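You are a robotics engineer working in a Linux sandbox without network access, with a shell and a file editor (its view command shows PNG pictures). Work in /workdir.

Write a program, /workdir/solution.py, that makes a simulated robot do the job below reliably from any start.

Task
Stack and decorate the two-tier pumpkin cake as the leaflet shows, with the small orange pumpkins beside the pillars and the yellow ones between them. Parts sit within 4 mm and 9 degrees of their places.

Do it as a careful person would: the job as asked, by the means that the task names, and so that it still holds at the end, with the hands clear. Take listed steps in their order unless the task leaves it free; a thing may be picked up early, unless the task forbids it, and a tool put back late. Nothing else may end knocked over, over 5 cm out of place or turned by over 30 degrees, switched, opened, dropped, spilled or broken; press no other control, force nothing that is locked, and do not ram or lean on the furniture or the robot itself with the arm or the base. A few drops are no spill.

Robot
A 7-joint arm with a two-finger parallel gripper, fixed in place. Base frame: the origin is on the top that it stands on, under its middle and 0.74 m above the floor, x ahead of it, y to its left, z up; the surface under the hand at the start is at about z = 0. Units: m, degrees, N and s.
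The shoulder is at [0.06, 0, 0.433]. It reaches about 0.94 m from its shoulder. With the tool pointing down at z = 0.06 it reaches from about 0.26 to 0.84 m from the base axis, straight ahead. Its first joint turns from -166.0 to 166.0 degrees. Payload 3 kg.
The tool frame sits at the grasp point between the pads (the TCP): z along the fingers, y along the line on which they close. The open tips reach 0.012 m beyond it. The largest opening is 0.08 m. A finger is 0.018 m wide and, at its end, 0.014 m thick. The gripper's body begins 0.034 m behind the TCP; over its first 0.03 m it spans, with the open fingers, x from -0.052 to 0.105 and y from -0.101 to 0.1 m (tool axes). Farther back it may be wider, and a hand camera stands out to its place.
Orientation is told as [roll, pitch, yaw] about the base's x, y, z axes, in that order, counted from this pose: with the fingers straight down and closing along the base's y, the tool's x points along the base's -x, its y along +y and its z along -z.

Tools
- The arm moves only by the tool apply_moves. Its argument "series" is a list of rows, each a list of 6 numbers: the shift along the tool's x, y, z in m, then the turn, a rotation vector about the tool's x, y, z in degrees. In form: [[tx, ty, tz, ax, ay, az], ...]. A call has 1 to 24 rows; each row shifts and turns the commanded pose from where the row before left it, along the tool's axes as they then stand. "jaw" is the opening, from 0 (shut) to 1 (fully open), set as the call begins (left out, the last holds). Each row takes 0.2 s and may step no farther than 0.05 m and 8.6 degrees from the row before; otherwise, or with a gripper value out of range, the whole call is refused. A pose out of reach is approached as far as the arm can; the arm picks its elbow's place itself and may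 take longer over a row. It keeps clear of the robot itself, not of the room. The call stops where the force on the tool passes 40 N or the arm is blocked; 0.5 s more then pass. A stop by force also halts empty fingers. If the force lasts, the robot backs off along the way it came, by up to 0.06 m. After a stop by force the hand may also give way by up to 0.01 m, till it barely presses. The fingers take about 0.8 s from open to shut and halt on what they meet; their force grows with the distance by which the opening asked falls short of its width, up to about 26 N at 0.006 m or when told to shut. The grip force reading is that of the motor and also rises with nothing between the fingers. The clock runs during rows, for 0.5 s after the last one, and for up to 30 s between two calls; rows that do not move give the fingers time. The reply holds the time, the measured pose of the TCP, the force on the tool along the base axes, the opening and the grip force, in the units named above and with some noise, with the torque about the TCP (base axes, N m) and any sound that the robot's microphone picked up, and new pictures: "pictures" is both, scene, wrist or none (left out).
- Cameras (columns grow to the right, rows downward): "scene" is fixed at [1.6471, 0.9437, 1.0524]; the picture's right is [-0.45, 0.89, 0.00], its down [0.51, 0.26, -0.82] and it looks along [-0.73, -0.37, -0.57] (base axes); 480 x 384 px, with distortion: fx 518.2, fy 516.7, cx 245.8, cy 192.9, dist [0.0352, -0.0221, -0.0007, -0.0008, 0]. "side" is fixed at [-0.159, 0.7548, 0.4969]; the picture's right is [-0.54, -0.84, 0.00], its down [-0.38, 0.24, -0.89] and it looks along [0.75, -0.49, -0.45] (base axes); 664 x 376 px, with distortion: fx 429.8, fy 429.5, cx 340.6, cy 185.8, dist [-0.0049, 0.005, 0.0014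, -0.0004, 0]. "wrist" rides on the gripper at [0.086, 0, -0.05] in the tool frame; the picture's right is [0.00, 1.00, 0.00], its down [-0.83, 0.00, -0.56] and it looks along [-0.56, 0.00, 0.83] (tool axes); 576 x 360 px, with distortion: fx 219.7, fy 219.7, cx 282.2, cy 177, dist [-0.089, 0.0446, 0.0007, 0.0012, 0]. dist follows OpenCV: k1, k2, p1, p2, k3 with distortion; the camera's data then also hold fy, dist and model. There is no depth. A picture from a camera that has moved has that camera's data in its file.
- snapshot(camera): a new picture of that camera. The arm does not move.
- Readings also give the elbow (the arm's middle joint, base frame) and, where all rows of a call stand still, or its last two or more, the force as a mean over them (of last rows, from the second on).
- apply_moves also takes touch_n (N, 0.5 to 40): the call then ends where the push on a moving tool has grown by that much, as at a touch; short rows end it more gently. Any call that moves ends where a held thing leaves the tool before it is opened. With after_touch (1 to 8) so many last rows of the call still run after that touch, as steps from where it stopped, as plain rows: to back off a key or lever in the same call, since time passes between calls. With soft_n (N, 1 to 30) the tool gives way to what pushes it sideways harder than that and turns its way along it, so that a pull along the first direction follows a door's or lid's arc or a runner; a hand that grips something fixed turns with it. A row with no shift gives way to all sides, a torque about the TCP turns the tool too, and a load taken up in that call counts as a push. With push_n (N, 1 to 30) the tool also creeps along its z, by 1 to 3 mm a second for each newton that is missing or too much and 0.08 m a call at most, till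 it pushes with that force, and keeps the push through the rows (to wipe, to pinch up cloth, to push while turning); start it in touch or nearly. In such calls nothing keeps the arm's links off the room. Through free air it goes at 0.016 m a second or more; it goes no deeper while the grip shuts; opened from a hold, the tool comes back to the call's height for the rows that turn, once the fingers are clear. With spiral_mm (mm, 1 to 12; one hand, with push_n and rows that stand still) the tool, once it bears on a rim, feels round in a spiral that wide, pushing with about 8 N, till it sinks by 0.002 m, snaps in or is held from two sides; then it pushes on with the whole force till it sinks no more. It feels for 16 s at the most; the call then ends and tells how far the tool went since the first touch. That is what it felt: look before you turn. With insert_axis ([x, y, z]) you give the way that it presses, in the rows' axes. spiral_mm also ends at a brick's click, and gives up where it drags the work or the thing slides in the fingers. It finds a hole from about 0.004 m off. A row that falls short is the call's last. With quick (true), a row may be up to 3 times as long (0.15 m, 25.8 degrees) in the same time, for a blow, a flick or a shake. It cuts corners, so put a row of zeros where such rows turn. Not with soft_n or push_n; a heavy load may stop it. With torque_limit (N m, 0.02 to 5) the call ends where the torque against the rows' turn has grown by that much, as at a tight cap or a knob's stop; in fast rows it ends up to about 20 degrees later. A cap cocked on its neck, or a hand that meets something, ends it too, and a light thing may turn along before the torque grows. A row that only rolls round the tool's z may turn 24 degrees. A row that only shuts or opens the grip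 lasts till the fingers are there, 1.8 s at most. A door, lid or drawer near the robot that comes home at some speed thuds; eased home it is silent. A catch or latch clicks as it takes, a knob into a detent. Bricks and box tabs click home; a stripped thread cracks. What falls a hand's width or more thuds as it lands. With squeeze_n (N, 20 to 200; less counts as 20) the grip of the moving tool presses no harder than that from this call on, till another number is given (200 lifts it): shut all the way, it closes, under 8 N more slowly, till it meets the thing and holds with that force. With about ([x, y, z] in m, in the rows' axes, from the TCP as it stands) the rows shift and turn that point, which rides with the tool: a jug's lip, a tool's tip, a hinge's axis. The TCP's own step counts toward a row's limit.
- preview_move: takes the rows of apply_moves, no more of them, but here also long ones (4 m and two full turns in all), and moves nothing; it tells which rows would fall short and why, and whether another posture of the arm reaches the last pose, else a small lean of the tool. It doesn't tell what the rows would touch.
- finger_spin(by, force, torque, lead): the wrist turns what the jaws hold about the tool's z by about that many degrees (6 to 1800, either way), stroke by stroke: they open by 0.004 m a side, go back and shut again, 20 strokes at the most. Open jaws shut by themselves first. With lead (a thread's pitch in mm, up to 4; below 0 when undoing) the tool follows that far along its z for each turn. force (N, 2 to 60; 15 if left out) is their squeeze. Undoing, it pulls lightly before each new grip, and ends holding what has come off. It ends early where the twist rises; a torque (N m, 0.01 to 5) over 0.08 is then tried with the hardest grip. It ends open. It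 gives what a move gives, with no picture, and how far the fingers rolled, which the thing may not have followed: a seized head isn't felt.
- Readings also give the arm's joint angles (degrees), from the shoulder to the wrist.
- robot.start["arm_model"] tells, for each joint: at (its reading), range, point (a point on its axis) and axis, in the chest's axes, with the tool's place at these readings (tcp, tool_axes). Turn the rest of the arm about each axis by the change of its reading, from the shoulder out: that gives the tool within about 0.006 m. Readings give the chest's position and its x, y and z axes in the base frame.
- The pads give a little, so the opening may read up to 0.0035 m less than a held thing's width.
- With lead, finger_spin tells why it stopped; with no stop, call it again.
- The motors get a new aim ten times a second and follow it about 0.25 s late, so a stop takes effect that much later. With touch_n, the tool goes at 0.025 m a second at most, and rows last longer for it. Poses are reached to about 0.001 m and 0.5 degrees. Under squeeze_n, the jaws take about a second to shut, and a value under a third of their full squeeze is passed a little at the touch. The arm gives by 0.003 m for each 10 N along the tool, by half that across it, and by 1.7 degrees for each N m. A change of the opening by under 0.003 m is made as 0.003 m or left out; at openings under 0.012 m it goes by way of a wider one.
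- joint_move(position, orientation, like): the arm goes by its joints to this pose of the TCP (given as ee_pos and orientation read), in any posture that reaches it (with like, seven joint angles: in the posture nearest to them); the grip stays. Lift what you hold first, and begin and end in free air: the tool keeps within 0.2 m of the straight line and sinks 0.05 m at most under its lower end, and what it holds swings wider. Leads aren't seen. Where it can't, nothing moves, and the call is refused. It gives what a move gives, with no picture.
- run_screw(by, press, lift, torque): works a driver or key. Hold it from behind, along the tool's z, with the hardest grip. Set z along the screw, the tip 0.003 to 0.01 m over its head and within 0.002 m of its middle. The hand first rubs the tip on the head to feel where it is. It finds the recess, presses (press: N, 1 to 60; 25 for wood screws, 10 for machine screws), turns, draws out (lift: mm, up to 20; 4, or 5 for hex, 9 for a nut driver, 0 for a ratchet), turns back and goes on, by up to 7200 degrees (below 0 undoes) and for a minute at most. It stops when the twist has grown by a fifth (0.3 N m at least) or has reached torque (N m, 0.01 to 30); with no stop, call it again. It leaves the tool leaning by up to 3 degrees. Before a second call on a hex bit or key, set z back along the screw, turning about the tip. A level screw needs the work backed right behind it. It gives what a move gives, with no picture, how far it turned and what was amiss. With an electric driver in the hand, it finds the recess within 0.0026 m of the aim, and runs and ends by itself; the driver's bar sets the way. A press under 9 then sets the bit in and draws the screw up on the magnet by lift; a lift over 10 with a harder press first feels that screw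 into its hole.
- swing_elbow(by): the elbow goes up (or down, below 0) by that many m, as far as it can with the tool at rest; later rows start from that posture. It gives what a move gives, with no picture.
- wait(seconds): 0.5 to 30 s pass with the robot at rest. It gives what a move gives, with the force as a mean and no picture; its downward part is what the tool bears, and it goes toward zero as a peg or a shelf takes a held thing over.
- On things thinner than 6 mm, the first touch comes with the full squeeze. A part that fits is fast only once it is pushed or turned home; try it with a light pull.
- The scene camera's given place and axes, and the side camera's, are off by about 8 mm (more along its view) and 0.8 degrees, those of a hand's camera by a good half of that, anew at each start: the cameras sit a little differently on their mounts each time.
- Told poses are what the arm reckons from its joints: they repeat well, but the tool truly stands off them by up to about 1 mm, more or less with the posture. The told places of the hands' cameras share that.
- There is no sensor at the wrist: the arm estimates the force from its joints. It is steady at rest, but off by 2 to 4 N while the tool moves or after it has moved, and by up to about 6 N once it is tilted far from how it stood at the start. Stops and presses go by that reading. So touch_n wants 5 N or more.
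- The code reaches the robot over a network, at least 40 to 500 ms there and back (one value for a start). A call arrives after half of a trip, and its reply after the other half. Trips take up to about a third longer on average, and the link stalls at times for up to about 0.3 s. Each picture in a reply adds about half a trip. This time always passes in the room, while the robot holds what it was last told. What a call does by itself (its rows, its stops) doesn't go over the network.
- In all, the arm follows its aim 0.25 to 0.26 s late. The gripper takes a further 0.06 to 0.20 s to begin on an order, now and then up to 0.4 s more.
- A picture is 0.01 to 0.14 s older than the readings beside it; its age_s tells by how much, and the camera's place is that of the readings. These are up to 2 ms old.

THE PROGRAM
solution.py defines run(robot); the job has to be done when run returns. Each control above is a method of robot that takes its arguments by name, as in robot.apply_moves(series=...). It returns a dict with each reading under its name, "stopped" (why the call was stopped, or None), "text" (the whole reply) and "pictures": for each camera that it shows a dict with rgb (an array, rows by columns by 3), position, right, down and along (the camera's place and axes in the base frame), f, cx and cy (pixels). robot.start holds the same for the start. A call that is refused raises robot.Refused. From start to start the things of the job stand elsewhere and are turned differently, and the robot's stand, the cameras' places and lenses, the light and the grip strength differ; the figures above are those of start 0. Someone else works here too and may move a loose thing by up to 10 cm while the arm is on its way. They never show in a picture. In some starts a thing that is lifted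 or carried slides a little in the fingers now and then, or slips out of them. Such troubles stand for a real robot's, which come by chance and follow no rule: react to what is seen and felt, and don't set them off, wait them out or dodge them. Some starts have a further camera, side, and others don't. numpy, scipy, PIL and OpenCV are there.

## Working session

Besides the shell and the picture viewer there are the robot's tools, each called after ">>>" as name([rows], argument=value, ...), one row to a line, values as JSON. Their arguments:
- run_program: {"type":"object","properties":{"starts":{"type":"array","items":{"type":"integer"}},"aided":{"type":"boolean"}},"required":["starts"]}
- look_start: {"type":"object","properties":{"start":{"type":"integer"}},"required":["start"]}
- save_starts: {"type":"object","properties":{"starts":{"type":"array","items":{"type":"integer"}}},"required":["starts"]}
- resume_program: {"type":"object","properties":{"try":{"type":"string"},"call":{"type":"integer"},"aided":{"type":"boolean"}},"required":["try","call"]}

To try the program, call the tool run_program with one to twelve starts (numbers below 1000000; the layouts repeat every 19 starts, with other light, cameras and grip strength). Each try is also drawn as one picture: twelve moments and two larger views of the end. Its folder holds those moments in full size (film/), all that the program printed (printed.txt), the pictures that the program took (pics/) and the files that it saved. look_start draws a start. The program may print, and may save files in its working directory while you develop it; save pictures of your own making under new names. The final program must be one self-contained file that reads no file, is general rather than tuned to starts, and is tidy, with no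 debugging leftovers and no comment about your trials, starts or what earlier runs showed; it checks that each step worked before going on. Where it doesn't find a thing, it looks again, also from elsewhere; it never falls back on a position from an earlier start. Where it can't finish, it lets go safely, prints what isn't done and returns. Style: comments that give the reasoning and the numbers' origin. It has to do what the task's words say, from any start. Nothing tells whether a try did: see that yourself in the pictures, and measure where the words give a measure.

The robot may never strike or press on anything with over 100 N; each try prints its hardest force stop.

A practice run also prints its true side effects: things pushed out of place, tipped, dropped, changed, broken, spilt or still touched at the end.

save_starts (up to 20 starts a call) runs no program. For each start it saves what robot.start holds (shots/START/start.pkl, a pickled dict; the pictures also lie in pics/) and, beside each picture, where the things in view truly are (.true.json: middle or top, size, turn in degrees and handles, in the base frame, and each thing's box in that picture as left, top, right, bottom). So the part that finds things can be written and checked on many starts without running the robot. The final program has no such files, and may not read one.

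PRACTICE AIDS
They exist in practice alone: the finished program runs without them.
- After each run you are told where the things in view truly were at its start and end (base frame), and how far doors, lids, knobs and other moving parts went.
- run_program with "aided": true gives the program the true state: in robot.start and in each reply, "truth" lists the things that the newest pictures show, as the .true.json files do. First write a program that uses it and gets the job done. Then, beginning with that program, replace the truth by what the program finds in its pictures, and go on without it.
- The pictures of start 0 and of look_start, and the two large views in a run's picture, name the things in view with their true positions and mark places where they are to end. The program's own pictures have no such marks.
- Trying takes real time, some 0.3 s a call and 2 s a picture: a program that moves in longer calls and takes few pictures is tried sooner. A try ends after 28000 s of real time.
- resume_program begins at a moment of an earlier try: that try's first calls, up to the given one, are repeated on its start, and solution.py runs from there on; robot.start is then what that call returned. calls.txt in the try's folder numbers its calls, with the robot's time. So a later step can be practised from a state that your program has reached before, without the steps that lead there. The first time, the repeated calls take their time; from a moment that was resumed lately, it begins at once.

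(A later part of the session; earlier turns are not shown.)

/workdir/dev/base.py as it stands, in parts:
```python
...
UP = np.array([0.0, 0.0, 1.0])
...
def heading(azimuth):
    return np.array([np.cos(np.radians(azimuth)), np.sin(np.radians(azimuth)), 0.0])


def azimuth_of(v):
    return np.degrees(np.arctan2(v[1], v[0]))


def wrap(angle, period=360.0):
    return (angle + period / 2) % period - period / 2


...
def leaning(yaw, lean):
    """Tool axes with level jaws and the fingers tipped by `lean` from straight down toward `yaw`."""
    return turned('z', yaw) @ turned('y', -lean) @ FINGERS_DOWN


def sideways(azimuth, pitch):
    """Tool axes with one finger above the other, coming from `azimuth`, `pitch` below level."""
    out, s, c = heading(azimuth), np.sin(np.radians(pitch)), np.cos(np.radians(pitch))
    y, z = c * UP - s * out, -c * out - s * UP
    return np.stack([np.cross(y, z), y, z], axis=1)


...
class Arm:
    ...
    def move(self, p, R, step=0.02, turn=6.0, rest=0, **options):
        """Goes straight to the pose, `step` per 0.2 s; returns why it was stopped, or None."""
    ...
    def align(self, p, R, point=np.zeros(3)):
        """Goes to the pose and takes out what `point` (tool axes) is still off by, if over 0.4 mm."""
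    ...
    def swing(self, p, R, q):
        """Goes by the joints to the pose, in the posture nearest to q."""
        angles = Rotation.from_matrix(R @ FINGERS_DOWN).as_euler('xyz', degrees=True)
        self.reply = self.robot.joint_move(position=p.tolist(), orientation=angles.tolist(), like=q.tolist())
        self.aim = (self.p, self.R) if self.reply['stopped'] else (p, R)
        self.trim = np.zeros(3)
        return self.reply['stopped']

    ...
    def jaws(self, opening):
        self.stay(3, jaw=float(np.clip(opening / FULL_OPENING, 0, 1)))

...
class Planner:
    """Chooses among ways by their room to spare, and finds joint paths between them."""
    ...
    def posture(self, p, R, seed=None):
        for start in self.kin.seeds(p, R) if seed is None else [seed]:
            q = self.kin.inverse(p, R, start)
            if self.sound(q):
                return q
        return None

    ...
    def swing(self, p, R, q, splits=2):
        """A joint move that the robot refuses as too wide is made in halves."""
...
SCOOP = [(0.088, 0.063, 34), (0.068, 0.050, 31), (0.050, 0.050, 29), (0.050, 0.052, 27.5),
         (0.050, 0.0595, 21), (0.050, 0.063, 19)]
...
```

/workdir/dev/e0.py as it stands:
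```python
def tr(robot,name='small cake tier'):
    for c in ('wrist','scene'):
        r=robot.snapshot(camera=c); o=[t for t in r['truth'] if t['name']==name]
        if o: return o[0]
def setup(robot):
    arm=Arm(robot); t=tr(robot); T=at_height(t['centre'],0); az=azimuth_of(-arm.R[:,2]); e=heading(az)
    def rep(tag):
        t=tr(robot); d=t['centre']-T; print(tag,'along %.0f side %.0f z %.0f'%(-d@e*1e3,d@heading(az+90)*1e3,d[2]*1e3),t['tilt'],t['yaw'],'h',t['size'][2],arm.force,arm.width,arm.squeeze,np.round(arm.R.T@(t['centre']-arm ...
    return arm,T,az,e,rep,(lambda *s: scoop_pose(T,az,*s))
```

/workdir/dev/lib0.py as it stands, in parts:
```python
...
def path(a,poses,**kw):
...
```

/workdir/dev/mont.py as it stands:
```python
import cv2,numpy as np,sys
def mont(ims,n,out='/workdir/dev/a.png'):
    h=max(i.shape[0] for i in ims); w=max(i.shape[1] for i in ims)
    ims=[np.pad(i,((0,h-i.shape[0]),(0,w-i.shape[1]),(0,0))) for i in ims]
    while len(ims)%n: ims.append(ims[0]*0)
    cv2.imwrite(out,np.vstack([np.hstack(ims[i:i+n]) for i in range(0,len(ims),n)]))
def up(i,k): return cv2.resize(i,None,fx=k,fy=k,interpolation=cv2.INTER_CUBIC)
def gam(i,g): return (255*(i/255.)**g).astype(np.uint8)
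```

>>> resume_program(try="066_start9", call=272, aided=true)

```text
start 9: the program ran to its end; ended at 403 s after 26 calls; force stops 0; side effects: cake upper broken; cake upper is still touched; picture: runs/069_start9/film.png
truly, at the start (base frame, m): cake pillar middle [0.726, -0.249, 0.07], turned 131.0 degrees; cake pillar middle [0.769, -0.297, 0.07], turned 131.0 degrees; cake pillar middle [0.812, -0.346, 0.07], turned 131.0 degrees; small sugar pumpkin middle [0.419, 0.075, 0.036], turned 138.0 degrees; small sugar pumpkin middle [0.371, 0.119, 0.036], turned 138.0 degrees; small sugar pumpkin middle [0.327, 0.071, 0.036], turned 138.0 degrees; small sugar pumpkin middle [0.375, 0.027, 0.036], turned 138.0 degrees; small sugar pumpkin middle [0.323, 0.163, 0.036], turned 138.0 degrees; small sugar pumpkin middle [0.279, 0.115, 0.036], turned 138.0 degrees; small cake tier middle [0.657, -0.397, 0.073], turned 131.0 degrees; large sugar pumpkin middle [0.293, -0.026, 0.041], turned 138.0 degrees; cinnamon stick middle [0.23, 0.031, 0.032], turned 138.0 degrees; decoration board middle [0.297, 0.037, 0.017], turned 138.0 degrees
truly, at the end (base frame, m): cake pillar middle [0.517, -0.196, 0.07], turned 175.0 degrees; cake pillar middle [0.463, -0.14, 0.07], turned -168.0 degrees; cake pillar middle [0.442, -0.216, 0.07], turned -155.0 degrees; small sugar pumpkin middle [0.552, -0.205, 0.08], turned 98.0 degrees; small sugar pumpkin middle [0.531, -0.126, 0.08], turned 123.0 degrees; small sugar pumpkin middle [0.417, -0.241, 0.08], turned -68.0 degrees; small sugar pumpkin middle [0.396, -0.163, 0.08], turned -8.0 degrees; small sugar pumpkin middle [0.453, -0.106, 0.08], turned -157.0 degrees; small sugar pumpkin middle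 [0.495, -0.263, 0.08], turned 133.0 degrees; small cake tier middle [0.649, -0.412, 0.072], turned 132.0 degrees; large sugar pumpkin middle [0.293, -0.026, 0.041], turned 138.0 degrees; cinnamon stick middle [0.23, 0.031, 0.032], turned 138.0 degrees; tier board middle [0.683, -0.374, 0.026], turned 131.0 degrees; large cake tier middle [0.474, -0.184, 0.039], turned 135.0 degrees; cake leaflet middle [0.262, -0.368, 0.133], turned 142.0 degrees
tip along 4 side 0 z 77 8 132.0 h 0.066 [1.5 0.4 1.3] 0.0799 0.6 [ 0.6 -9.3 41.1]
0.07 along 6 side 0 z 78 11 132.0 h 0.066 [1.8 1.1 1.6] 0.07 0.1 [ 0.6 -7.4 43. ]
0.062 along 8 side 0 z 79 14 132.0 h 0.066 [1.6 0.8 1.5] 0.0622 0.7 [ 0.7 -5.5 44.7]
0.056 along 10 side 0 z 80 17 133.0 h 0.066 [2.1 0.9 1.2] 0.0561 0.4 [ 0.7 -4.7 46.6]
0.052 along 12 side 1 z 79 18 133.0 h 0.066 [1.9 0.1 1.1] 0.0512 1.1 [ 0.2 -5.3 47.9]
0.048 along 13 side -1 z 76 20 133.0 h 0.066 [1.9 0.4 0.3] 0.0447 3.1 [ 1.3 -5.6 51.1]
0.0445 along 15 side -1 z 74 19 133.0 h 0.066 [2.1 0.  1.8] 0.0449 1.9 [ 1.6 -6.  53.3]
0.041 along 17 side 0 z 72 20 133.0 h 0.066 [ 2.4 -0.2  1.5] 0.0417 1.9 [ 0.5 -6.7 55.2]
open along 17 side 0 z 72 13 132.0 h 0.066 [2.6 0.1 1.2] 0.0601 0.0 [ 0.5 -6.6 55.2]
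```

```bash
cd /workdir; ls runs/069_start9/pics | tr '\n' ' '; python - <<'E'
import sys,glob; sys.path.insert(0,'dev')
from mont import *
fs=sorted(glob.glob('runs/069_start9/pics/*wrist.png'))
ims=[up(gam(np.rot90(cv2.imread(fs[k])[60:350,130:440],1),.8),1.2) for k in (1,4,6,8,9) if k<len(fs)]
mont(ims,5)
E
```

```text
315_wrist.json 315_wrist.png 324_wrist.json 324_wrist.png 326_wrist.json 326_wrist.png 328_wrist.json 328_wrist.png 330_wrist.json 330_wrist.png 332_wrist.json 332_wrist.png 334_wrist.json 334_wrist.png 337_wrist.json 337_wrist.png 339_wrist.json 339_wrist.png 341_wrist.json 341_wrist.png 
```

View /workdir/dev/a.png

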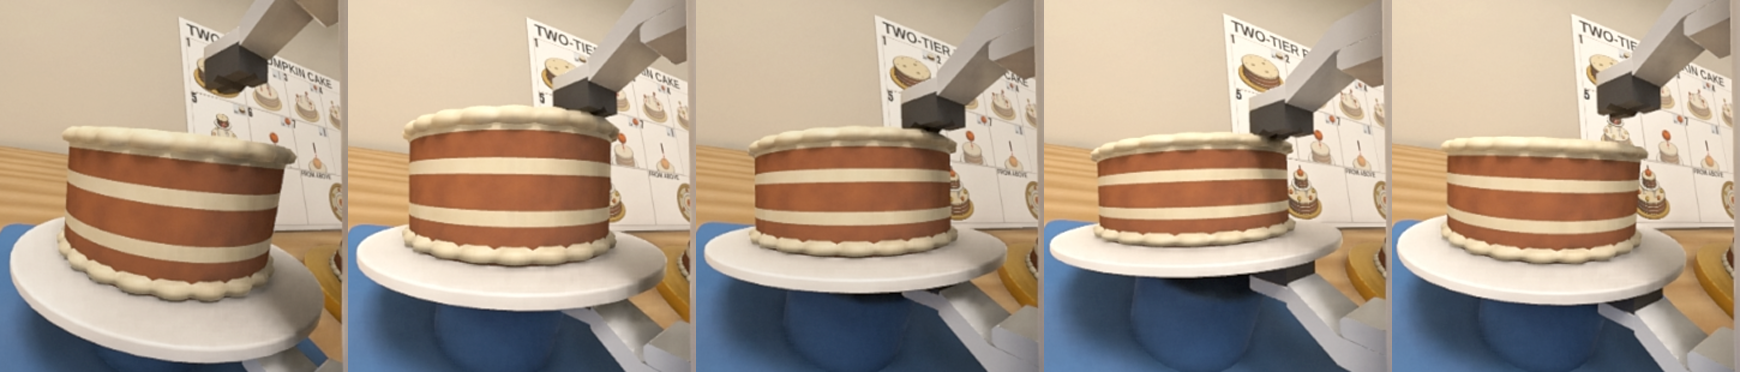

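```bash
cd /workdir; cat > dev/e.py <<'E'
def run(robot):
    arm,T,az,e,rep,S=setup(robot); P=[S(*s) for s in SCOOP]
    arm.align(*P[0]); arm.move(*P[1],step=0.004)
    arm.move(*S(0.055,0.050,28),step=0.004); rep('in')
    arm.move(*S(0.055,0.0555,22),step=0.002,turn=1.5); rep('up')
    arm.move(*S(0.065,0.0555,24),step=0.002); rep('drag')
    arm.move(*S(0.065,0.050,29),step=0.002,turn=1.5); rep('down')
    arm.move(*S(0.055,0.047,29),step=0.002); rep('in')
    out=[]
    for h in (0.046,0.045,0.044,0.043,0.042,0.041,0.040,0.039):
        arm.move(*S(0.055,h,29),rest=2); out.append(f'{h}:{arm.force[2]}/{(arm.p-arm.aim[0])[2]*1e3:.1f}')
        if arm.force[2]>6: break
    print(out); rep('low')
    arm.move(*S(0.055,0.050,29)); arm.move(*S(0.055,0.060,19),step=0.002,turn=1.5); rep('tip'); out=[]
    for h in (0.058,0.057,0.056,0.055,0.054,0.053,0.052,0.051):
        arm.move(*S(0.055,h,19),rest=2); out.append(f'{h}:{arm.force[2]}/{(arm.p-arm.aim[0])[2]*1e3:.1f}')
        if arm.force[2]>6: break
    print(out); rep('low')
E
cat dev/base.py dev/e0.py dev/e.py > solution.py
```

```text
(no output)
```

>>> resume_program(try="066_start9", call=272, aided=true)

```text
start 9: the program ran to its end; ended at 406 s after 28 calls; force stops 0; side effects: cake upper is still touched; cake tier board is still touched; picture: runs/070_start9/film.png
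truly, at the start (base frame, m): cake pillar middle [0.726, -0.249, 0.07], turned 131.0 degrees; cake pillar middle [0.769, -0.297, 0.07], turned 131.0 degrees; cake pillar middle [0.812, -0.346, 0.07], turned 131.0 degrees; small sugar pumpkin middle [0.419, 0.075, 0.036], turned 138.0 degrees; small sugar pumpkin middle [0.371, 0.119, 0.036], turned 138.0 degrees; small sugar pumpkin middle [0.327, 0.071, 0.036], turned 138.0 degrees; small sugar pumpkin middle [0.375, 0.027, 0.036], turned 138.0 degrees; small sugar pumpkin middle [0.323, 0.163, 0.036], turned 138.0 degrees; small sugar pumpkin middle [0.279, 0.115, 0.036], turned 138.0 degrees; small cake tier middle [0.657, -0.397, 0.073], turned 131.0 degrees; large sugar pumpkin middle [0.293, -0.026, 0.041], turned 138.0 degrees; cinnamon stick middle [0.23, 0.031, 0.032], turned 138.0 degrees; decoration board middle [0.297, 0.037, 0.017], turned 138.0 degrees
truly, at the end (base frame, m): cake pillar middle [0.517, -0.196, 0.07], turned 175.0 degrees; cake pillar middle [0.463, -0.14, 0.07], turned -168.0 degrees; cake pillar middle [0.442, -0.216, 0.07], turned -155.0 degrees; small sugar pumpkin middle [0.552, -0.205, 0.08], turned 98.0 degrees; small sugar pumpkin middle [0.531, -0.126, 0.08], turned 123.0 degrees; small sugar pumpkin middle [0.417, -0.241, 0.08], turned -68.0 degrees; small sugar pumpkin middle [0.396, -0.163, 0.08], turned -8.0 degrees; small sugar pumpkin middle [0.453, -0.106, 0.08], turned -157.0 degrees; small sugar pumpkin middle [0.495, -0.263, 0.08], turned 133.0 degrees; small cake tier middle [0.657, -0.397, 0.075], turned 131.0 degrees; large sugar pumpkin middle [0.293, -0.026, 0.041], turned 138.0 degrees; cinnamon stick middle [0.23, 0.031, 0.032], turned 138.0 degrees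; tier board middle [0.683, -0.374, 0.026], turned 131.0 degrees; large cake tier middle [0.474, -0.184, 0.039], turned 135.0 degrees; cake leaflet middle [0.262, -0.368, 0.133], turned 142.0 degrees
in along 0 side 0 z 73 0 131.0 h 0.066 [1.9 0.7 2.1] 0.0797 0.0 [ 0.5  5.9 33.1]
up along 1 side -0 z 74 2 131.0 h 0.066 [ 2.3  0.5 -0.1] 0.0799 0.4 [ 1.2 -1.6 39.3]
drag along 0 side 0 z 75 3 132.0 h 0.066 [2.7 0.9 1.7] 0.0799 0.3 [ 0.5  4.2 47.5]
down along -1 side 0 z 73 0 132.0 h 0.066 [1.6 1.  2.4] 0.0797 0.0 [-0.3 11.2 41.4]
in along -1 side 0 z 73 0 132.0 h 0.066 [1.6 1.4 2. ] 0.0797 0.0 [ 0.4  8.4 30.7]
['0.046:2.5/0.6', '0.045:3.6/0.7', '0.044:5.4/1.5', '0.043:7.6/2.2']
low along -1 side 0 z 73 0 132.0 h 0.066 [-0.3  0.4  7.6] 0.0797 0.1 [-0.7 11.  29.3]
tip along 1 side 0 z 76 6 131.0 h 0.066 [2.1 0.2 1.4] 0.0799 0.8 [ 0.1 -6.9 43.8]
['0.058:1.7/0.5', '0.057:2.3/0.4', '0.056:3.7/0.4', '0.055:6.3/1.1']
low along 0 side 0 z 75 3 131.0 h 0.066 [ 1.7 -0.1  6.3] 0.0799 0.8 [ 0.3 -3.9 41.4]
```

```bash
cd /workdir; cat > dev/e.py <<'E'
def run(robot):
    arm,T,az,e,rep,S=setup(robot); P=[S(*s) for s in SCOOP]
    arm.align(*P[0]); arm.move(*P[1],step=0.004)
    arm.move(*S(0.050,0.049,29),step=0.004)
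    arm.move(*S(0.050,0.052,27),step=0.002,turn=1); arm.move(*S(0.050,0.056,22.5),step=0.002,turn=1); arm.move(*S(0.047,0.0565,22),step=0.001); rep('tip')
    arm.jaws(0.041); rep('shut'); p=arm.aim[0]
    for rise,pitch in ((0.004,19),(0.01,16),(0.03,14)): arm.move(p+rise*UP,sideways(az,pitch),step=0.003,turn=1.5); rep(rise)
    arm.move(p+0.008*UP,sideways(az,16),step=0.003); arm.jaws(0.08); arm.move(*S(0.050,0.056,22.5),step=0.002,turn=1); arm.move(*S(0.050,0.049,29),step=0.002,turn=1); rep('down')
E
cat dev/base.py dev/e0.py dev/e.py > solution.py
```

```text
(no output)
```

>>> resume_program(try="066_start9", call=272, aided=true)

```text
start 9: the program ran to its end; ended at 405 s after 23 calls; force stops 0; side effects: cake upper broken; picture: runs/071_start9/film.png
truly, at the start (base frame, m): cake pillar middle [0.726, -0.249, 0.07], turned 131.0 degrees; cake pillar middle [0.769, -0.297, 0.07], turned 131.0 degrees; cake pillar middle [0.812, -0.346, 0.07], turned 131.0 degrees; small sugar pumpkin middle [0.419, 0.075, 0.036], turned 138.0 degrees; small sugar pumpkin middle [0.371, 0.119, 0.036], turned 138.0 degrees; small sugar pumpkin middle [0.327, 0.071, 0.036], turned 138.0 degrees; small sugar pumpkin middle [0.375, 0.027, 0.036], turned 138.0 degrees; small sugar pumpkin middle [0.323, 0.163, 0.036], turned 138.0 degrees; small sugar pumpkin middle [0.279, 0.115, 0.036], turned 138.0 degrees; small cake tier middle [0.657, -0.397, 0.073], turned 131.0 degrees; large sugar pumpkin middle [0.293, -0.026, 0.041], turned 138.0 degrees; cinnamon stick middle [0.23, 0.031, 0.032], turned 138.0 degrees; decoration board middle [0.297, 0.037, 0.017], turned 138.0 degrees
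truly, at the end (base frame, m): cake pillar middle [0.517, -0.196, 0.07], turned 175.0 degrees; cake pillar middle [0.463, -0.14, 0.07], turned -168.0 degrees; cake pillar middle [0.442, -0.216, 0.07], turned -155.0 degrees; small sugar pumpkin middle [0.552, -0.205, 0.08], turned 98.0 degrees; small sugar pumpkin middle [0.531, -0.126, 0.08], turned 123.0 degrees; small sugar pumpkin middle [0.417, -0.241, 0.08], turned -68.0 degrees; small sugar pumpkin middle [0.396, -0.163, 0.08], turned -8.0 degrees; small sugar pumpkin middle [0.453, -0.106, 0.08], turned -157.0 degrees; small sugar pumpkin middle [0.495, -0.263, 0.08], turned 133.0 degrees; small cake tier middle [0.653, -0.408, 0.071], turned 133.0 degrees; large sugar pumpkin middle [0.293, -0.026, 0.041], turned 138.0 degrees; cinnamon stick middle [0.23, 0.031, 0.032], turned 138.0 degrees; tier board middle [0.683, -0.374, 0.026], turned 131.0 degrees; large cake tier middle [0.474, -0.184, 0.039], turned 135.0 degrees; cake leaflet middle [0.262, -0.368, 0.133], turned 142.0 degrees
tip along 4 side 0 z 75 4 131.0 h 0.066 [1.7 1.1 1.3] 0.0799 0.6 [-0.1 -4.  35.6]
shut along 13 side 0 z 73 19 132.0 h 0.066 [0.8 0.4 4.1] 0.0421 7.9 [ 0.2 -3.1 44.4]
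0.004 along 13 side 0 z 74 20 133.0 h 0.066 [ 3.2  0.2 -0.3] 0.0423 5.1 [ 0.7 -6.8 45.8]
0.01 along 14 side 1 z 83 17 133.0 h 0.066 [ 1.8  0.9 -1.6] 0.0424 5.2 [ 0.1 -5.9 45.7]
0.03 along 14 side -1 z 105 14 132.0 h 0.066 [ 2.7 -0.3 -0.9] 0.0424 5.9 [ 1.  -6.7 45.9]
down along 12 side -1 z 71 0 133.0 h 0.066 [1.7 1.5 1.1] 0.0799 0.0 [ 1.8  8.9 38.6]
```

```bash
cd /workdir; cat >> dev/e0.py <<'E'
def vpush(arm,T,az,S):
    pl=Planner(arm); e=heading(az); p0,R0=arm.aim; q0=arm.q
    arm.move(p0+0.12*UP,R0); q1=arm.q
    R=leaning(az if abs(wrap(az-azimuth_of(T)))<100 else az+180,0); z=0.076*UP; p=T-0.04*e+z
    pl.swing(p+0.12*UP,R,pl.posture(p+0.12*UP,R)); arm.move(p+0.04*UP,R); arm.move(p,R,step=0.008)
    arm.move(T+(S-0.0325)*e+z,R,step=0.003); arm.move(T+(S-0.038)*e+z,R); arm.move(p+0.12*UP,R)
    pl.swing(p0+0.12*UP+0.006*e,R0,q1)
E
cat > dev/e.py <<'E'
def run(robot):
    arm,T,az,e,rep,S=setup(robot)
    vpush(arm,T,az,0.008); rep('pushed')
    arm.align(*S(0.095,0.066,34)); arm.move(*S(0.076,0.0505,31),step=0.004); rep('rim')
    arm.move(*S(0.062,0.048,29),step=0.004); arm.move(*S(0.0505,0.048,29),step=0.002); rep('in')
    arm.move(*S(0.0505,0.052,26),step=0.002,turn=1); arm.move(*S(0.0505,0.0565,22),step=0.002,turn=1); arm.move(*S(0.0505,0.061,19),step=0.002,turn=1); rep('tip')
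    arm.jaws(0.041); rep('shut'); p=arm.aim[0]
    for rise,pitch in ((0.006,15),(0.03,14)): arm.move(p+rise*UP,sideways(az,pitch),step=0.003,turn=1.5); rep(rise)
    arm.move(p+0.008*UP,sideways(az,16),step=0.003); arm.jaws(0.08); arm.move(*S(0.050,0.056,22.5),step=0.002,turn=1); arm.move(*S(0.055,0.049,29),step=0.002,turn=1); rep('down')
E
cat dev/base.py dev/e0.py dev/e.py > solution.py
```

```text
(no output)
```

>>> resume_program(try="066_start9", call=272, aided=true)

```text
start 9: the program ran to its end; ended at 424 s after 32 calls; force stops 0; side effects: cake upper broken; picture: runs/072_start9/film.png
truly, at the start (base frame, m): cake pillar middle [0.726, -0.249, 0.07], turned 131.0 degrees; cake pillar middle [0.769, -0.297, 0.07], turned 131.0 degrees; cake pillar middle [0.812, -0.346, 0.07], turned 131.0 degrees; small sugar pumpkin middle [0.419, 0.075, 0.036], turned 138.0 degrees; small sugar pumpkin middle [0.371, 0.119, 0.036], turned 138.0 degrees; small sugar pumpkin middle [0.327, 0.071, 0.036], turned 138.0 degrees; small sugar pumpkin middle [0.375, 0.027, 0.036], turned 138.0 degrees; small sugar pumpkin middle [0.323, 0.163, 0.036], turned 138.0 degrees; small sugar pumpkin middle [0.279, 0.115, 0.036], turned 138.0 degrees; small cake tier middle [0.657, -0.397, 0.073], turned 131.0 degrees; large sugar pumpkin middle [0.293, -0.026, 0.041], turned 138.0 degrees; cinnamon stick middle [0.23, 0.031, 0.032], turned 138.0 degrees; decoration board middle [0.297, 0.037, 0.017], turned 138.0 degrees
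truly, at the end (base frame, m): cake pillar middle [0.517, -0.196, 0.07], turned 175.0 degrees; cake pillar middle [0.463, -0.14, 0.07], turned -168.0 degrees; cake pillar middle [0.442, -0.216, 0.07], turned -155.0 degrees; small sugar pumpkin middle [0.552, -0.205, 0.08], turned 98.0 degrees; small sugar pumpkin middle [0.531, -0.126, 0.08], turned 123.0 degrees; small sugar pumpkin middle [0.417, -0.241, 0.08], turned -68.0 degrees; small sugar pumpkin middle [0.396, -0.163, 0.08], turned -8.0 degrees; small sugar pumpkin middle [0.453, -0.106, 0.08], turned -157.0 degrees; small sugar pumpkin middle [0.495, -0.263, 0.08], turned 133.0 degrees; small cake tier middle [0.655, -0.399, 0.07], turned 131.0 degrees; large sugar pumpkin middle [0.293, -0.026, 0.041], turned 138.0 degrees; cinnamon stick middle [0.23, 0.031, 0.032], turned 138.0 degrees; tier board middle [0.683, -0.374, 0.026], turned 131.0 degrees; large cake tier middle [0.474, -0.184, 0.039], turned 135.0 degrees; cake leaflet middle [0.262, -0.368, 0.133], turned 142.0 degrees
pushed along -9 side 0 z 73 0 131.0 h 0.066 [ 1.1 -0.6  1.7] 0.0797 0.1 [ -0.2 -83.3 128.1]
rim along -6 side -0 z 73 0 130.0 h 0.066 [ 2.4 -1.3  6.8] 0.0797 0.1 [-0.5 14.2 43.5]
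in along -6 side -0 z 73 0 130.0 h 0.066 [2.9 2.3 3.6] 0.0797 0.0 [-0.4  2.7 22.3]
tip along -2 side 0 z 77 7 130.0 h 0.066 [3.5 0.6 0.6] 0.0799 0.3 [-0.4 -9.4 35.7]
shut along 7 side -0 z 77 21 131.0 h 0.066 [2.6 0.6 1.6] 0.0419 4.0 [-0.4 -7.  44.1]
0.006 along 8 side 0 z 85 17 130.0 h 0.066 [ 2.2  0.2 -0.9] 0.0423 4.7 [-1.  -6.8 43.9]
0.03 along 8 side 0 z 110 16 130.0 h 0.066 [ 2.5  0.  -1.7] 0.0423 4.5 [-1.  -7.5 43.5]
down along 3 side 1 z 70 0 131.0 h 0.066 [2.3 1.2 2.3] 0.0799 0.1 [-0.6  6.3 35.6]
```

```bash
cd /workdir; cat > dev/e.py <<'E'
def run(robot):
    arm,T,az,e,rep,S=setup(robot); rep('tip')
    for w in (0.058,0.052,0.058,0.050,0.058,0.048,0.058,0.046,0.058,0.044,0.058): arm.jaws(w); rep(w)
E
cat dev/base.py dev/e0.py dev/e.py > solution.py; tail -32 runs/072_start9/calls.txt | tr '\n' ';'
```

```text
273 379.6 s snapshot;274 381.5 s apply_moves;275 383.6 s joint_move;276 385.2 s apply_moves;277 386.9 s apply_moves;278 388.8 s apply_moves;279 389.6 s apply_moves;280 391.6 s apply_moves;281 393.8 s joint_move;282 393.9 s snapshot;283 398.5 s apply_moves;284 399.4 s apply_moves;285 401.2 s apply_moves;286 401.3 s snapshot;287 402.7 s apply_moves;288 404.6 s apply_moves;289 404.7 s snapshot;290 406.1 s apply_moves;291 407.6 s apply_moves;292 408.8 s apply_moves;293 408.9 s snapshot;294 411.4 s apply_moves;295 411.5 s snapshot;296 412.9 s apply_moves;297 413.0 s snapshot;298 415.2 s apply_moves;299 415.4 s snapshot;300 417.6 s apply_moves;301 419.2 s apply_moves;302 421.5 s apply_moves;303 423.5 s apply_moves;304 423.6 s snapshot;
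```

>>> resume_program(try="072_start9", call=293, aided=true)

```text
start 9: the program ran to its end; ended at 425 s after 24 calls; force stops 0; side effects: cake upper broken; cake upper is still touched; picture: runs/073_start9/film.png
truly, at the start (base frame, m): cake pillar middle [0.726, -0.249, 0.07], turned 131.0 degrees; cake pillar middle [0.769, -0.297, 0.07], turned 131.0 degrees; cake pillar middle [0.812, -0.346, 0.07], turned 131.0 degrees; small sugar pumpkin middle [0.419, 0.075, 0.036], turned 138.0 degrees; small sugar pumpkin middle [0.371, 0.119, 0.036], turned 138.0 degrees; small sugar pumpkin middle [0.327, 0.071, 0.036], turned 138.0 degrees; small sugar pumpkin middle [0.375, 0.027, 0.036], turned 138.0 degrees; small sugar pumpkin middle [0.323, 0.163, 0.036], turned 138.0 degrees; small sugar pumpkin middle [0.279, 0.115, 0.036], turned 138.0 degrees; small cake tier middle [0.657, -0.397, 0.073], turned 131.0 degrees; large sugar pumpkin middle [0.293, -0.026, 0.041], turned 138.0 degrees; cinnamon stick middle [0.23, 0.031, 0.032], turned 138.0 degrees; decoration board middle [0.297, 0.037, 0.017], turned 138.0 degrees
truly, at the end (base frame, m): cake pillar middle [0.517, -0.196, 0.07], turned 175.0 degrees; cake pillar middle [0.463, -0.14, 0.07], turned -168.0 degrees; cake pillar middle [0.442, -0.216, 0.07], turned -155.0 degrees; small sugar pumpkin middle [0.552, -0.205, 0.08], turned 98.0 degrees; small sugar pumpkin middle [0.531, -0.126, 0.08], turned 123.0 degrees; small sugar pumpkin middle [0.417, -0.241, 0.08], turned -68.0 degrees; small sugar pumpkin middle [0.396, -0.163, 0.08], turned -8.0 degrees; small sugar pumpkin middle [0.453, -0.106, 0.08], turned -157.0 degrees; small sugar pumpkin middle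 [0.495, -0.263, 0.08], turned 133.0 degrees; small cake tier middle [0.65, -0.409, 0.075], turned 130.0 degrees; large sugar pumpkin middle [0.293, -0.026, 0.041], turned 138.0 degrees; cinnamon stick middle [0.23, 0.031, 0.032], turned 138.0 degrees; tier board middle [0.683, -0.374, 0.026], turned 131.0 degrees; large cake tier middle [0.474, -0.184, 0.039], turned 135.0 degrees; cake leaflet middle [0.262, -0.368, 0.133], turned 142.0 degrees
tip along 0 side 0 z 77 7 130.0 h 0.066 [3.6 0.7 0.6] 0.0799 0.2 [-0.3 -9.4 35.7]
0.058 along 6 side 0 z 80 14 131.0 h 0.066 [3.3 0.2 0.7] 0.0581 0.5 [-0.6 -4.5 39.9]
0.052 along 7 side -0 z 80 17 131.0 h 0.066 [3.  0.  0.7] 0.0511 1.8 [-0.  -5.  40.7]
0.058 along 7 side -0 z 80 14 131.0 h 0.066 [3.2 0.4 0.9] 0.0582 0.6 [-0.1 -4.8 40.5]
0.05 along 9 side 1 z 77 18 131.0 h 0.066 [ 2.9  0.2 -0.3] 0.0462 3.0 [-0.4 -6.  43.6]
0.058 along 9 side 1 z 79 13 131.0 h 0.066 [2.5 1.  0.8] 0.0585 0.4 [-0.  -3.8 42.5]
0.048 along 12 side 1 z 75 17 131.0 h 0.066 [ 2.7  0.9 -0.1] 0.0421 9.9 [-0.6 -6.4 46. ]
0.058 along 12 side 1 z 77 13 130.0 h 0.066 [2.3 0.7 1.4] 0.0578 0.0 [-0.6 -4.4 45.1]
0.046 along 14 side 1 z 74 17 131.0 h 0.066 [2.2 0.8 0.2] 0.0406 12.5 [-0.3 -5.7 47.8]
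0.058 along 14 side 1 z 76 13 130.0 h 0.066 [2.4 1.2 2.3] 0.058 0.2 [-0.2 -3.8 46.9]
0.044 along 17 side 1 z 73 19 131.0 h 0.066 [2.7 0.3 2.8] 0.043 4.4 [-0.8 -6.3 51.3]
0.058 along 16 side 1 z 75 13 130.0 h 0.066 [2.3 0.7 2.5] 0.058 0.0 [-0.4 -4.6 49.2]
```

```bash
cd /workdir; cat > dev/e.py <<'E'
def course(robot,w,n=14,**kw):
    r=robot.apply_moves(series=[[0,0,0,0,0,0.001]],jaw=w/0.08,**kw); t0=r['clock']; out=[f"{r['grip_width']*1e3:.1f}/{r['grip_force']}"]
    for i in range(n):
        r=robot.snapshot(camera='wrist')
        if i==0 and 'grip_width' not in r: print(r.keys(),r['text'][:300]); 
        if 'grip_width' not in r: r=robot.wait(seconds=0.5)
        out.append(f"{r['clock']-t0:.1f}:{r['grip_width']*1e3:.1f}/{r['grip_force']}")
    print(w,' '.join(out))
def run(robot):
    arm,T,az,e,rep,S=setup(robot); rep('tip')
    for w in (0.058,0.050,0.058,0.047,0.058,0.042): course(robot,w,3 if w>0.055 else 14)
E
cat dev/base.py dev/e0.py dev/e.py > solution.py
```

```text
(no output)
```

>>> resume_program(try="072_start9", call=293, aided=true)

```text
start 9: the program ran to its end; ended at 481 s after 110 calls; force stops 0; side effects: cake upper broken; cake upper is still touched; picture: runs/074_start9/film.png
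truly, at the start (base frame, m): cake pillar middle [0.726, -0.249, 0.07], turned 131.0 degrees; cake pillar middle [0.769, -0.297, 0.07], turned 131.0 degrees; cake pillar middle [0.812, -0.346, 0.07], turned 131.0 degrees; small sugar pumpkin middle [0.419, 0.075, 0.036], turned 138.0 degrees; small sugar pumpkin middle [0.371, 0.119, 0.036], turned 138.0 degrees; small sugar pumpkin middle [0.327, 0.071, 0.036], turned 138.0 degrees; small sugar pumpkin middle [0.375, 0.027, 0.036], turned 138.0 degrees; small sugar pumpkin middle [0.323, 0.163, 0.036], turned 138.0 degrees; small sugar pumpkin middle [0.279, 0.115, 0.036], turned 138.0 degrees; small cake tier middle [0.657, -0.397, 0.073], turned 131.0 degrees; large sugar pumpkin middle [0.293, -0.026, 0.041], turned 138.0 degrees; cinnamon stick middle [0.23, 0.031, 0.032], turned 138.0 degrees; decoration board middle [0.297, 0.037, 0.017], turned 138.0 degrees
truly, at the end (base frame, m): cake pillar middle [0.517, -0.196, 0.07], turned 175.0 degrees; cake pillar middle [0.463, -0.14, 0.07], turned -168.0 degrees; cake pillar middle [0.442, -0.216, 0.07], turned -155.0 degrees; small sugar pumpkin middle [0.552, -0.205, 0.08], turned 98.0 degrees; small sugar pumpkin middle [0.531, -0.126, 0.08], turned 123.0 degrees; small sugar pumpkin middle [0.417, -0.241, 0.08], turned -68.0 degrees; small sugar pumpkin middle [0.396, -0.163, 0.08], turned -8.0 degrees; small sugar pumpkin middle [0.453, -0.106, 0.08], turned -157.0 degrees; small sugar pumpkin middle [0.495, -0.263, 0.08], turned 133.0 degrees; small cake tier middle [0.65, -0.408, 0.074], turned 131.0 degrees; large sugar pumpkin middle [0.293, -0.026, 0.041], turned 138.0 degrees; cinnamon stick middle [0.23, 0.031, 0.032], turned 138.0 degrees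; tier board middle [0.683, -0.374, 0.026], turned 131.0 degrees; large cake tier middle [0.474, -0.184, 0.039], turned 135.0 degrees; cake leaflet middle [0.262, -0.368, 0.133], turned 142.0 degrees
tip along 0 side 0 z 77 7 130.0 h 0.066 [3.6 0.7 0.6] 0.0799 0.2 [-0.2 -9.  35.6]
dict_keys(['stopped', 'text', 'taken', 'truth', 'pictures']) taken
0.058 58.1/1.0 1.2:58.1/0.2 2.5:58.1/0.5 3.8:58.1/0.1
dict_keys(['stopped', 'text', 'taken', 'truth', 'pictures']) taken
0.05 44.5/1.8 1.3:50.1/1.5 2.5:50.0/0.5 3.8:50.0/0.9 5.1:50.1/1.3 6.3:50.1/1.1 7.8:50.1/0.9 9.1:50.1/1.6 10.4:50.1/1.8 11.7:50.1/1.8 13.0:50.1/1.5 14.3:50.1/1.5 15.5:50.1/1.2 16.8:50.1/1.6 18.0:50.1/1.4
dict_keys(['stopped', 'text', 'taken', 'truth', 'pictures']) taken
0.058 58.2/1.0 1.3:58.2/0.9 2.5:58.2/0.8 3.8:58.2/1.0
dict_keys(['stopped', 'text', 'taken', 'truth', 'pictures']) taken
0.047 46.5/2.6 1.2:46.6/3.0 2.7:46.6/2.5 3.9:46.6/3.1 5.2:46.6/3.5 6.5:46.6/3.6 7.8:46.6/3.3 9.1:46.6/3.4 10.3:46.6/2.9 11.6:46.6/2.7 12.9:46.6/2.8 14.1:46.6/3.2 15.4:46.6/2.9 16.7:46.6/2.3 18.0:46.6/3.1
dict_keys(['stopped', 'text', 'taken', 'truth', 'pictures']) taken
0.058 57.7/0.1 1.2:57.7/0.2 2.5:57.7/0.4 3.8:57.7/0.6
dict_keys(['stopped', 'text', 'taken', 'truth', 'pictures']) taken
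0.042 41.2/26.0 1.2:41.9/3.3 2.4:41.9/3.4 3.7:41.9/3.3 5.0:41.9/3.1 6.3:41.9/2.9 7.5:41.9/3.0 8.8:41.9/2.4 10.0:41.9/3.1 11.3:41.9/2.6 12.5:41.9/2.7 13.8:41.9/2.9 15.1:41.9/3.1 16.3:41.9/2.5 17.6:41.9/3.4
```

```bash
cd /workdir; cat > dev/e.py <<'E'
def course(robot,w,n=14,**kw):
    r=robot.apply_moves(series=[[0,0,0,0,0,0.001]],jaw=w/0.08,**kw); t0=r['clock']; out=[f"{r['grip_width']*1e3:.1f}/{r['grip_force']}"]
    for i in range(n):
        r=robot.apply_moves(series=[[0,0,0,0,0,0.001]])
        out.append(f"{r['clock']-t0:.1f}:{r['grip_width']*1e3:.1f}/{r['grip_force']}")
    print(w,' '.join(out))
def run(robot):
    arm,T,az,e,rep,S=setup(robot); rep('tip')
    for w in (0.058,0.050,0.058,0.048,0.058,0.046,0.058,0.044,0.058,0.042): course(robot,w,1 if w>0.055 else 3)
    arm.jaws(0.058); rep('end')
E
cat dev/base.py dev/e0.py dev/e.py > solution.py; for s in 065_start0 066_start3; do grep -B1 -A1 "  shut" runs/$s/printed.txt | tail -1 | cut -c 90-; done; awk '$2>392 && $2<408' runs/065_start0/calls.txt | tr '\n' ';';  awk '$2>357 && $2<372' runs/066_start3/calls.txt | tr '\n' ';'
```

```text
t 407.5
371.1
273 392.4 s apply_moves;274 394.1 s apply_moves;275 395.2 s apply_moves;276 397.3 s apply_moves;277 398.5 s apply_moves;278 400.7 s apply_moves;279 402.3 s apply_moves;280 404.0 s apply_moves;281 406.7 s apply_moves;282 407.5 s apply_moves;272 357.8 s apply_moves;273 359.3 s apply_moves;274 360.3 s apply_moves;275 362.2 s apply_moves;276 363.4 s apply_moves;277 364.9 s apply_moves;278 366.3 s apply_moves;279 367.8 s apply_moves;280 370.4 s apply_moves;281 371.1 s apply_moves;
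```

>>> resume_program(try="065_start0", call=277, aided=true)

```text
start 0: the program ran to its end; ended at 431 s after 34 calls; force stops 0; side effects: cake upper broken; picture: runs/075_start0/film.png
truly, at the start (base frame, m): cake pillar middle [0.684, 0.355, 0.07], turned -177.0 degrees; cake pillar middle [0.749, 0.358, 0.07], turned -177.0 degrees; cake pillar middle [0.814, 0.362, 0.07], turned -177.0 degrees; small sugar pumpkin middle [0.262, 0.37, 0.036], turned -178.0 degrees; small sugar pumpkin middle [0.198, 0.368, 0.036], turned -178.0 degrees; small sugar pumpkin middle [0.2, 0.303, 0.036], turned -178.0 degrees; small sugar pumpkin middle [0.265, 0.305, 0.036], turned -178.0 degrees; small sugar pumpkin middle [0.133, 0.365, 0.036], turned -178.0 degrees; small sugar pumpkin middle [0.135, 0.3, 0.036], turned -178.0 degrees; small cake tier middle [0.757, 0.209, 0.073], turned -177.0 degrees; large sugar pumpkin middle [0.244, 0.21, 0.041], turned -178.0 degrees; cinnamon stick middle [0.159, 0.206, 0.032], turned -178.0 degrees; cake leaflet middle [0.465, -0.025, 0.133], turned 180.0 degrees; large cake tier middle [0.465, 0.255, 0.039], turned -180.0 degrees
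truly, at the end (base frame, m): cake pillar middle [0.504, 0.278, 0.07], turned -127.0 degrees; cake pillar middle [0.425, 0.277, 0.07], turned -109.0 degrees; cake pillar middle [0.464, 0.21, 0.07], turned -102.0 degrees; small sugar pumpkin middle [0.536, 0.295, 0.08], turned 122.0 degrees; small sugar pumpkin middle [0.465, 0.335, 0.08], turned -168.0 degrees; small sugar pumpkin middle [0.394, 0.295, 0.08], turned 167.0 degrees; small sugar pumpkin middle [0.395, 0.214, 0.08], turned 123.0 degrees; small sugar pumpkin middle [0.465, 0.173, 0.08], turned 32.0 degrees; small sugar pumpkin middle [0.535, 0.214, 0.08], turned 117.0 degrees; small cake tier middle [0.795, 0.143, 0.055], turned -176.0 degrees; large sugar pumpkin middle [0.244, 0.21, 0.041], turned -178.0 degrees; cinnamon stick middle [0.159, 0.206, 0.032], turned -178.0 degrees; tier board middle [0.755, 0.243, 0.026], turned -177.0 degrees; large cake tier middle [0.465, 0.255, 0.039], turned 180.0 degrees; cake leaflet middle [0.465, -0.025, 0.133], turned 180.0 degrees
tip along 0 side 0 z 77 8 -177.0 h 0.066 [ 1.6 -5.5 -3.3] 0.0799 0.3 [-0.1 -8.8 42. ]
0.058 58.0/0.5 0.9:58.0/0.2
0.05 49.0/2.5 0.9:49.0/2.0 1.7:49.0/1.8 2.6:49.0/1.9
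0.058 58.0/0.2 0.9:58.0/0.4
0.048 49.0/1.8 0.9:49.0/2.2 1.8:49.0/2.4 2.6:49.0/2.0
0.058 58.0/0.5 0.9:58.0/0.5
0.046 47.5/3.7 0.9:47.2/4.1 1.7:47.2/3.7 2.6:47.2/3.5
0.058 58.3/0.5 0.8:58.3/0.3
0.044 39.6/13.2 0.6:43.9/0.1 1.5:43.9/0.0 3.2:43.9/0.0
0.058 58.0/0.1 0.8:58.0/0.0
0.042 42.1/0.0 0.9:42.1/0.0 1.8:42.1/0.0 2.7:42.1/0.0
end along 72 side -2 z 55 22 -176.0 h 0.066 [ 0.7 -4.9 -1.8] 0.058 0.1 [  2.3  -4.9 116.6]
```

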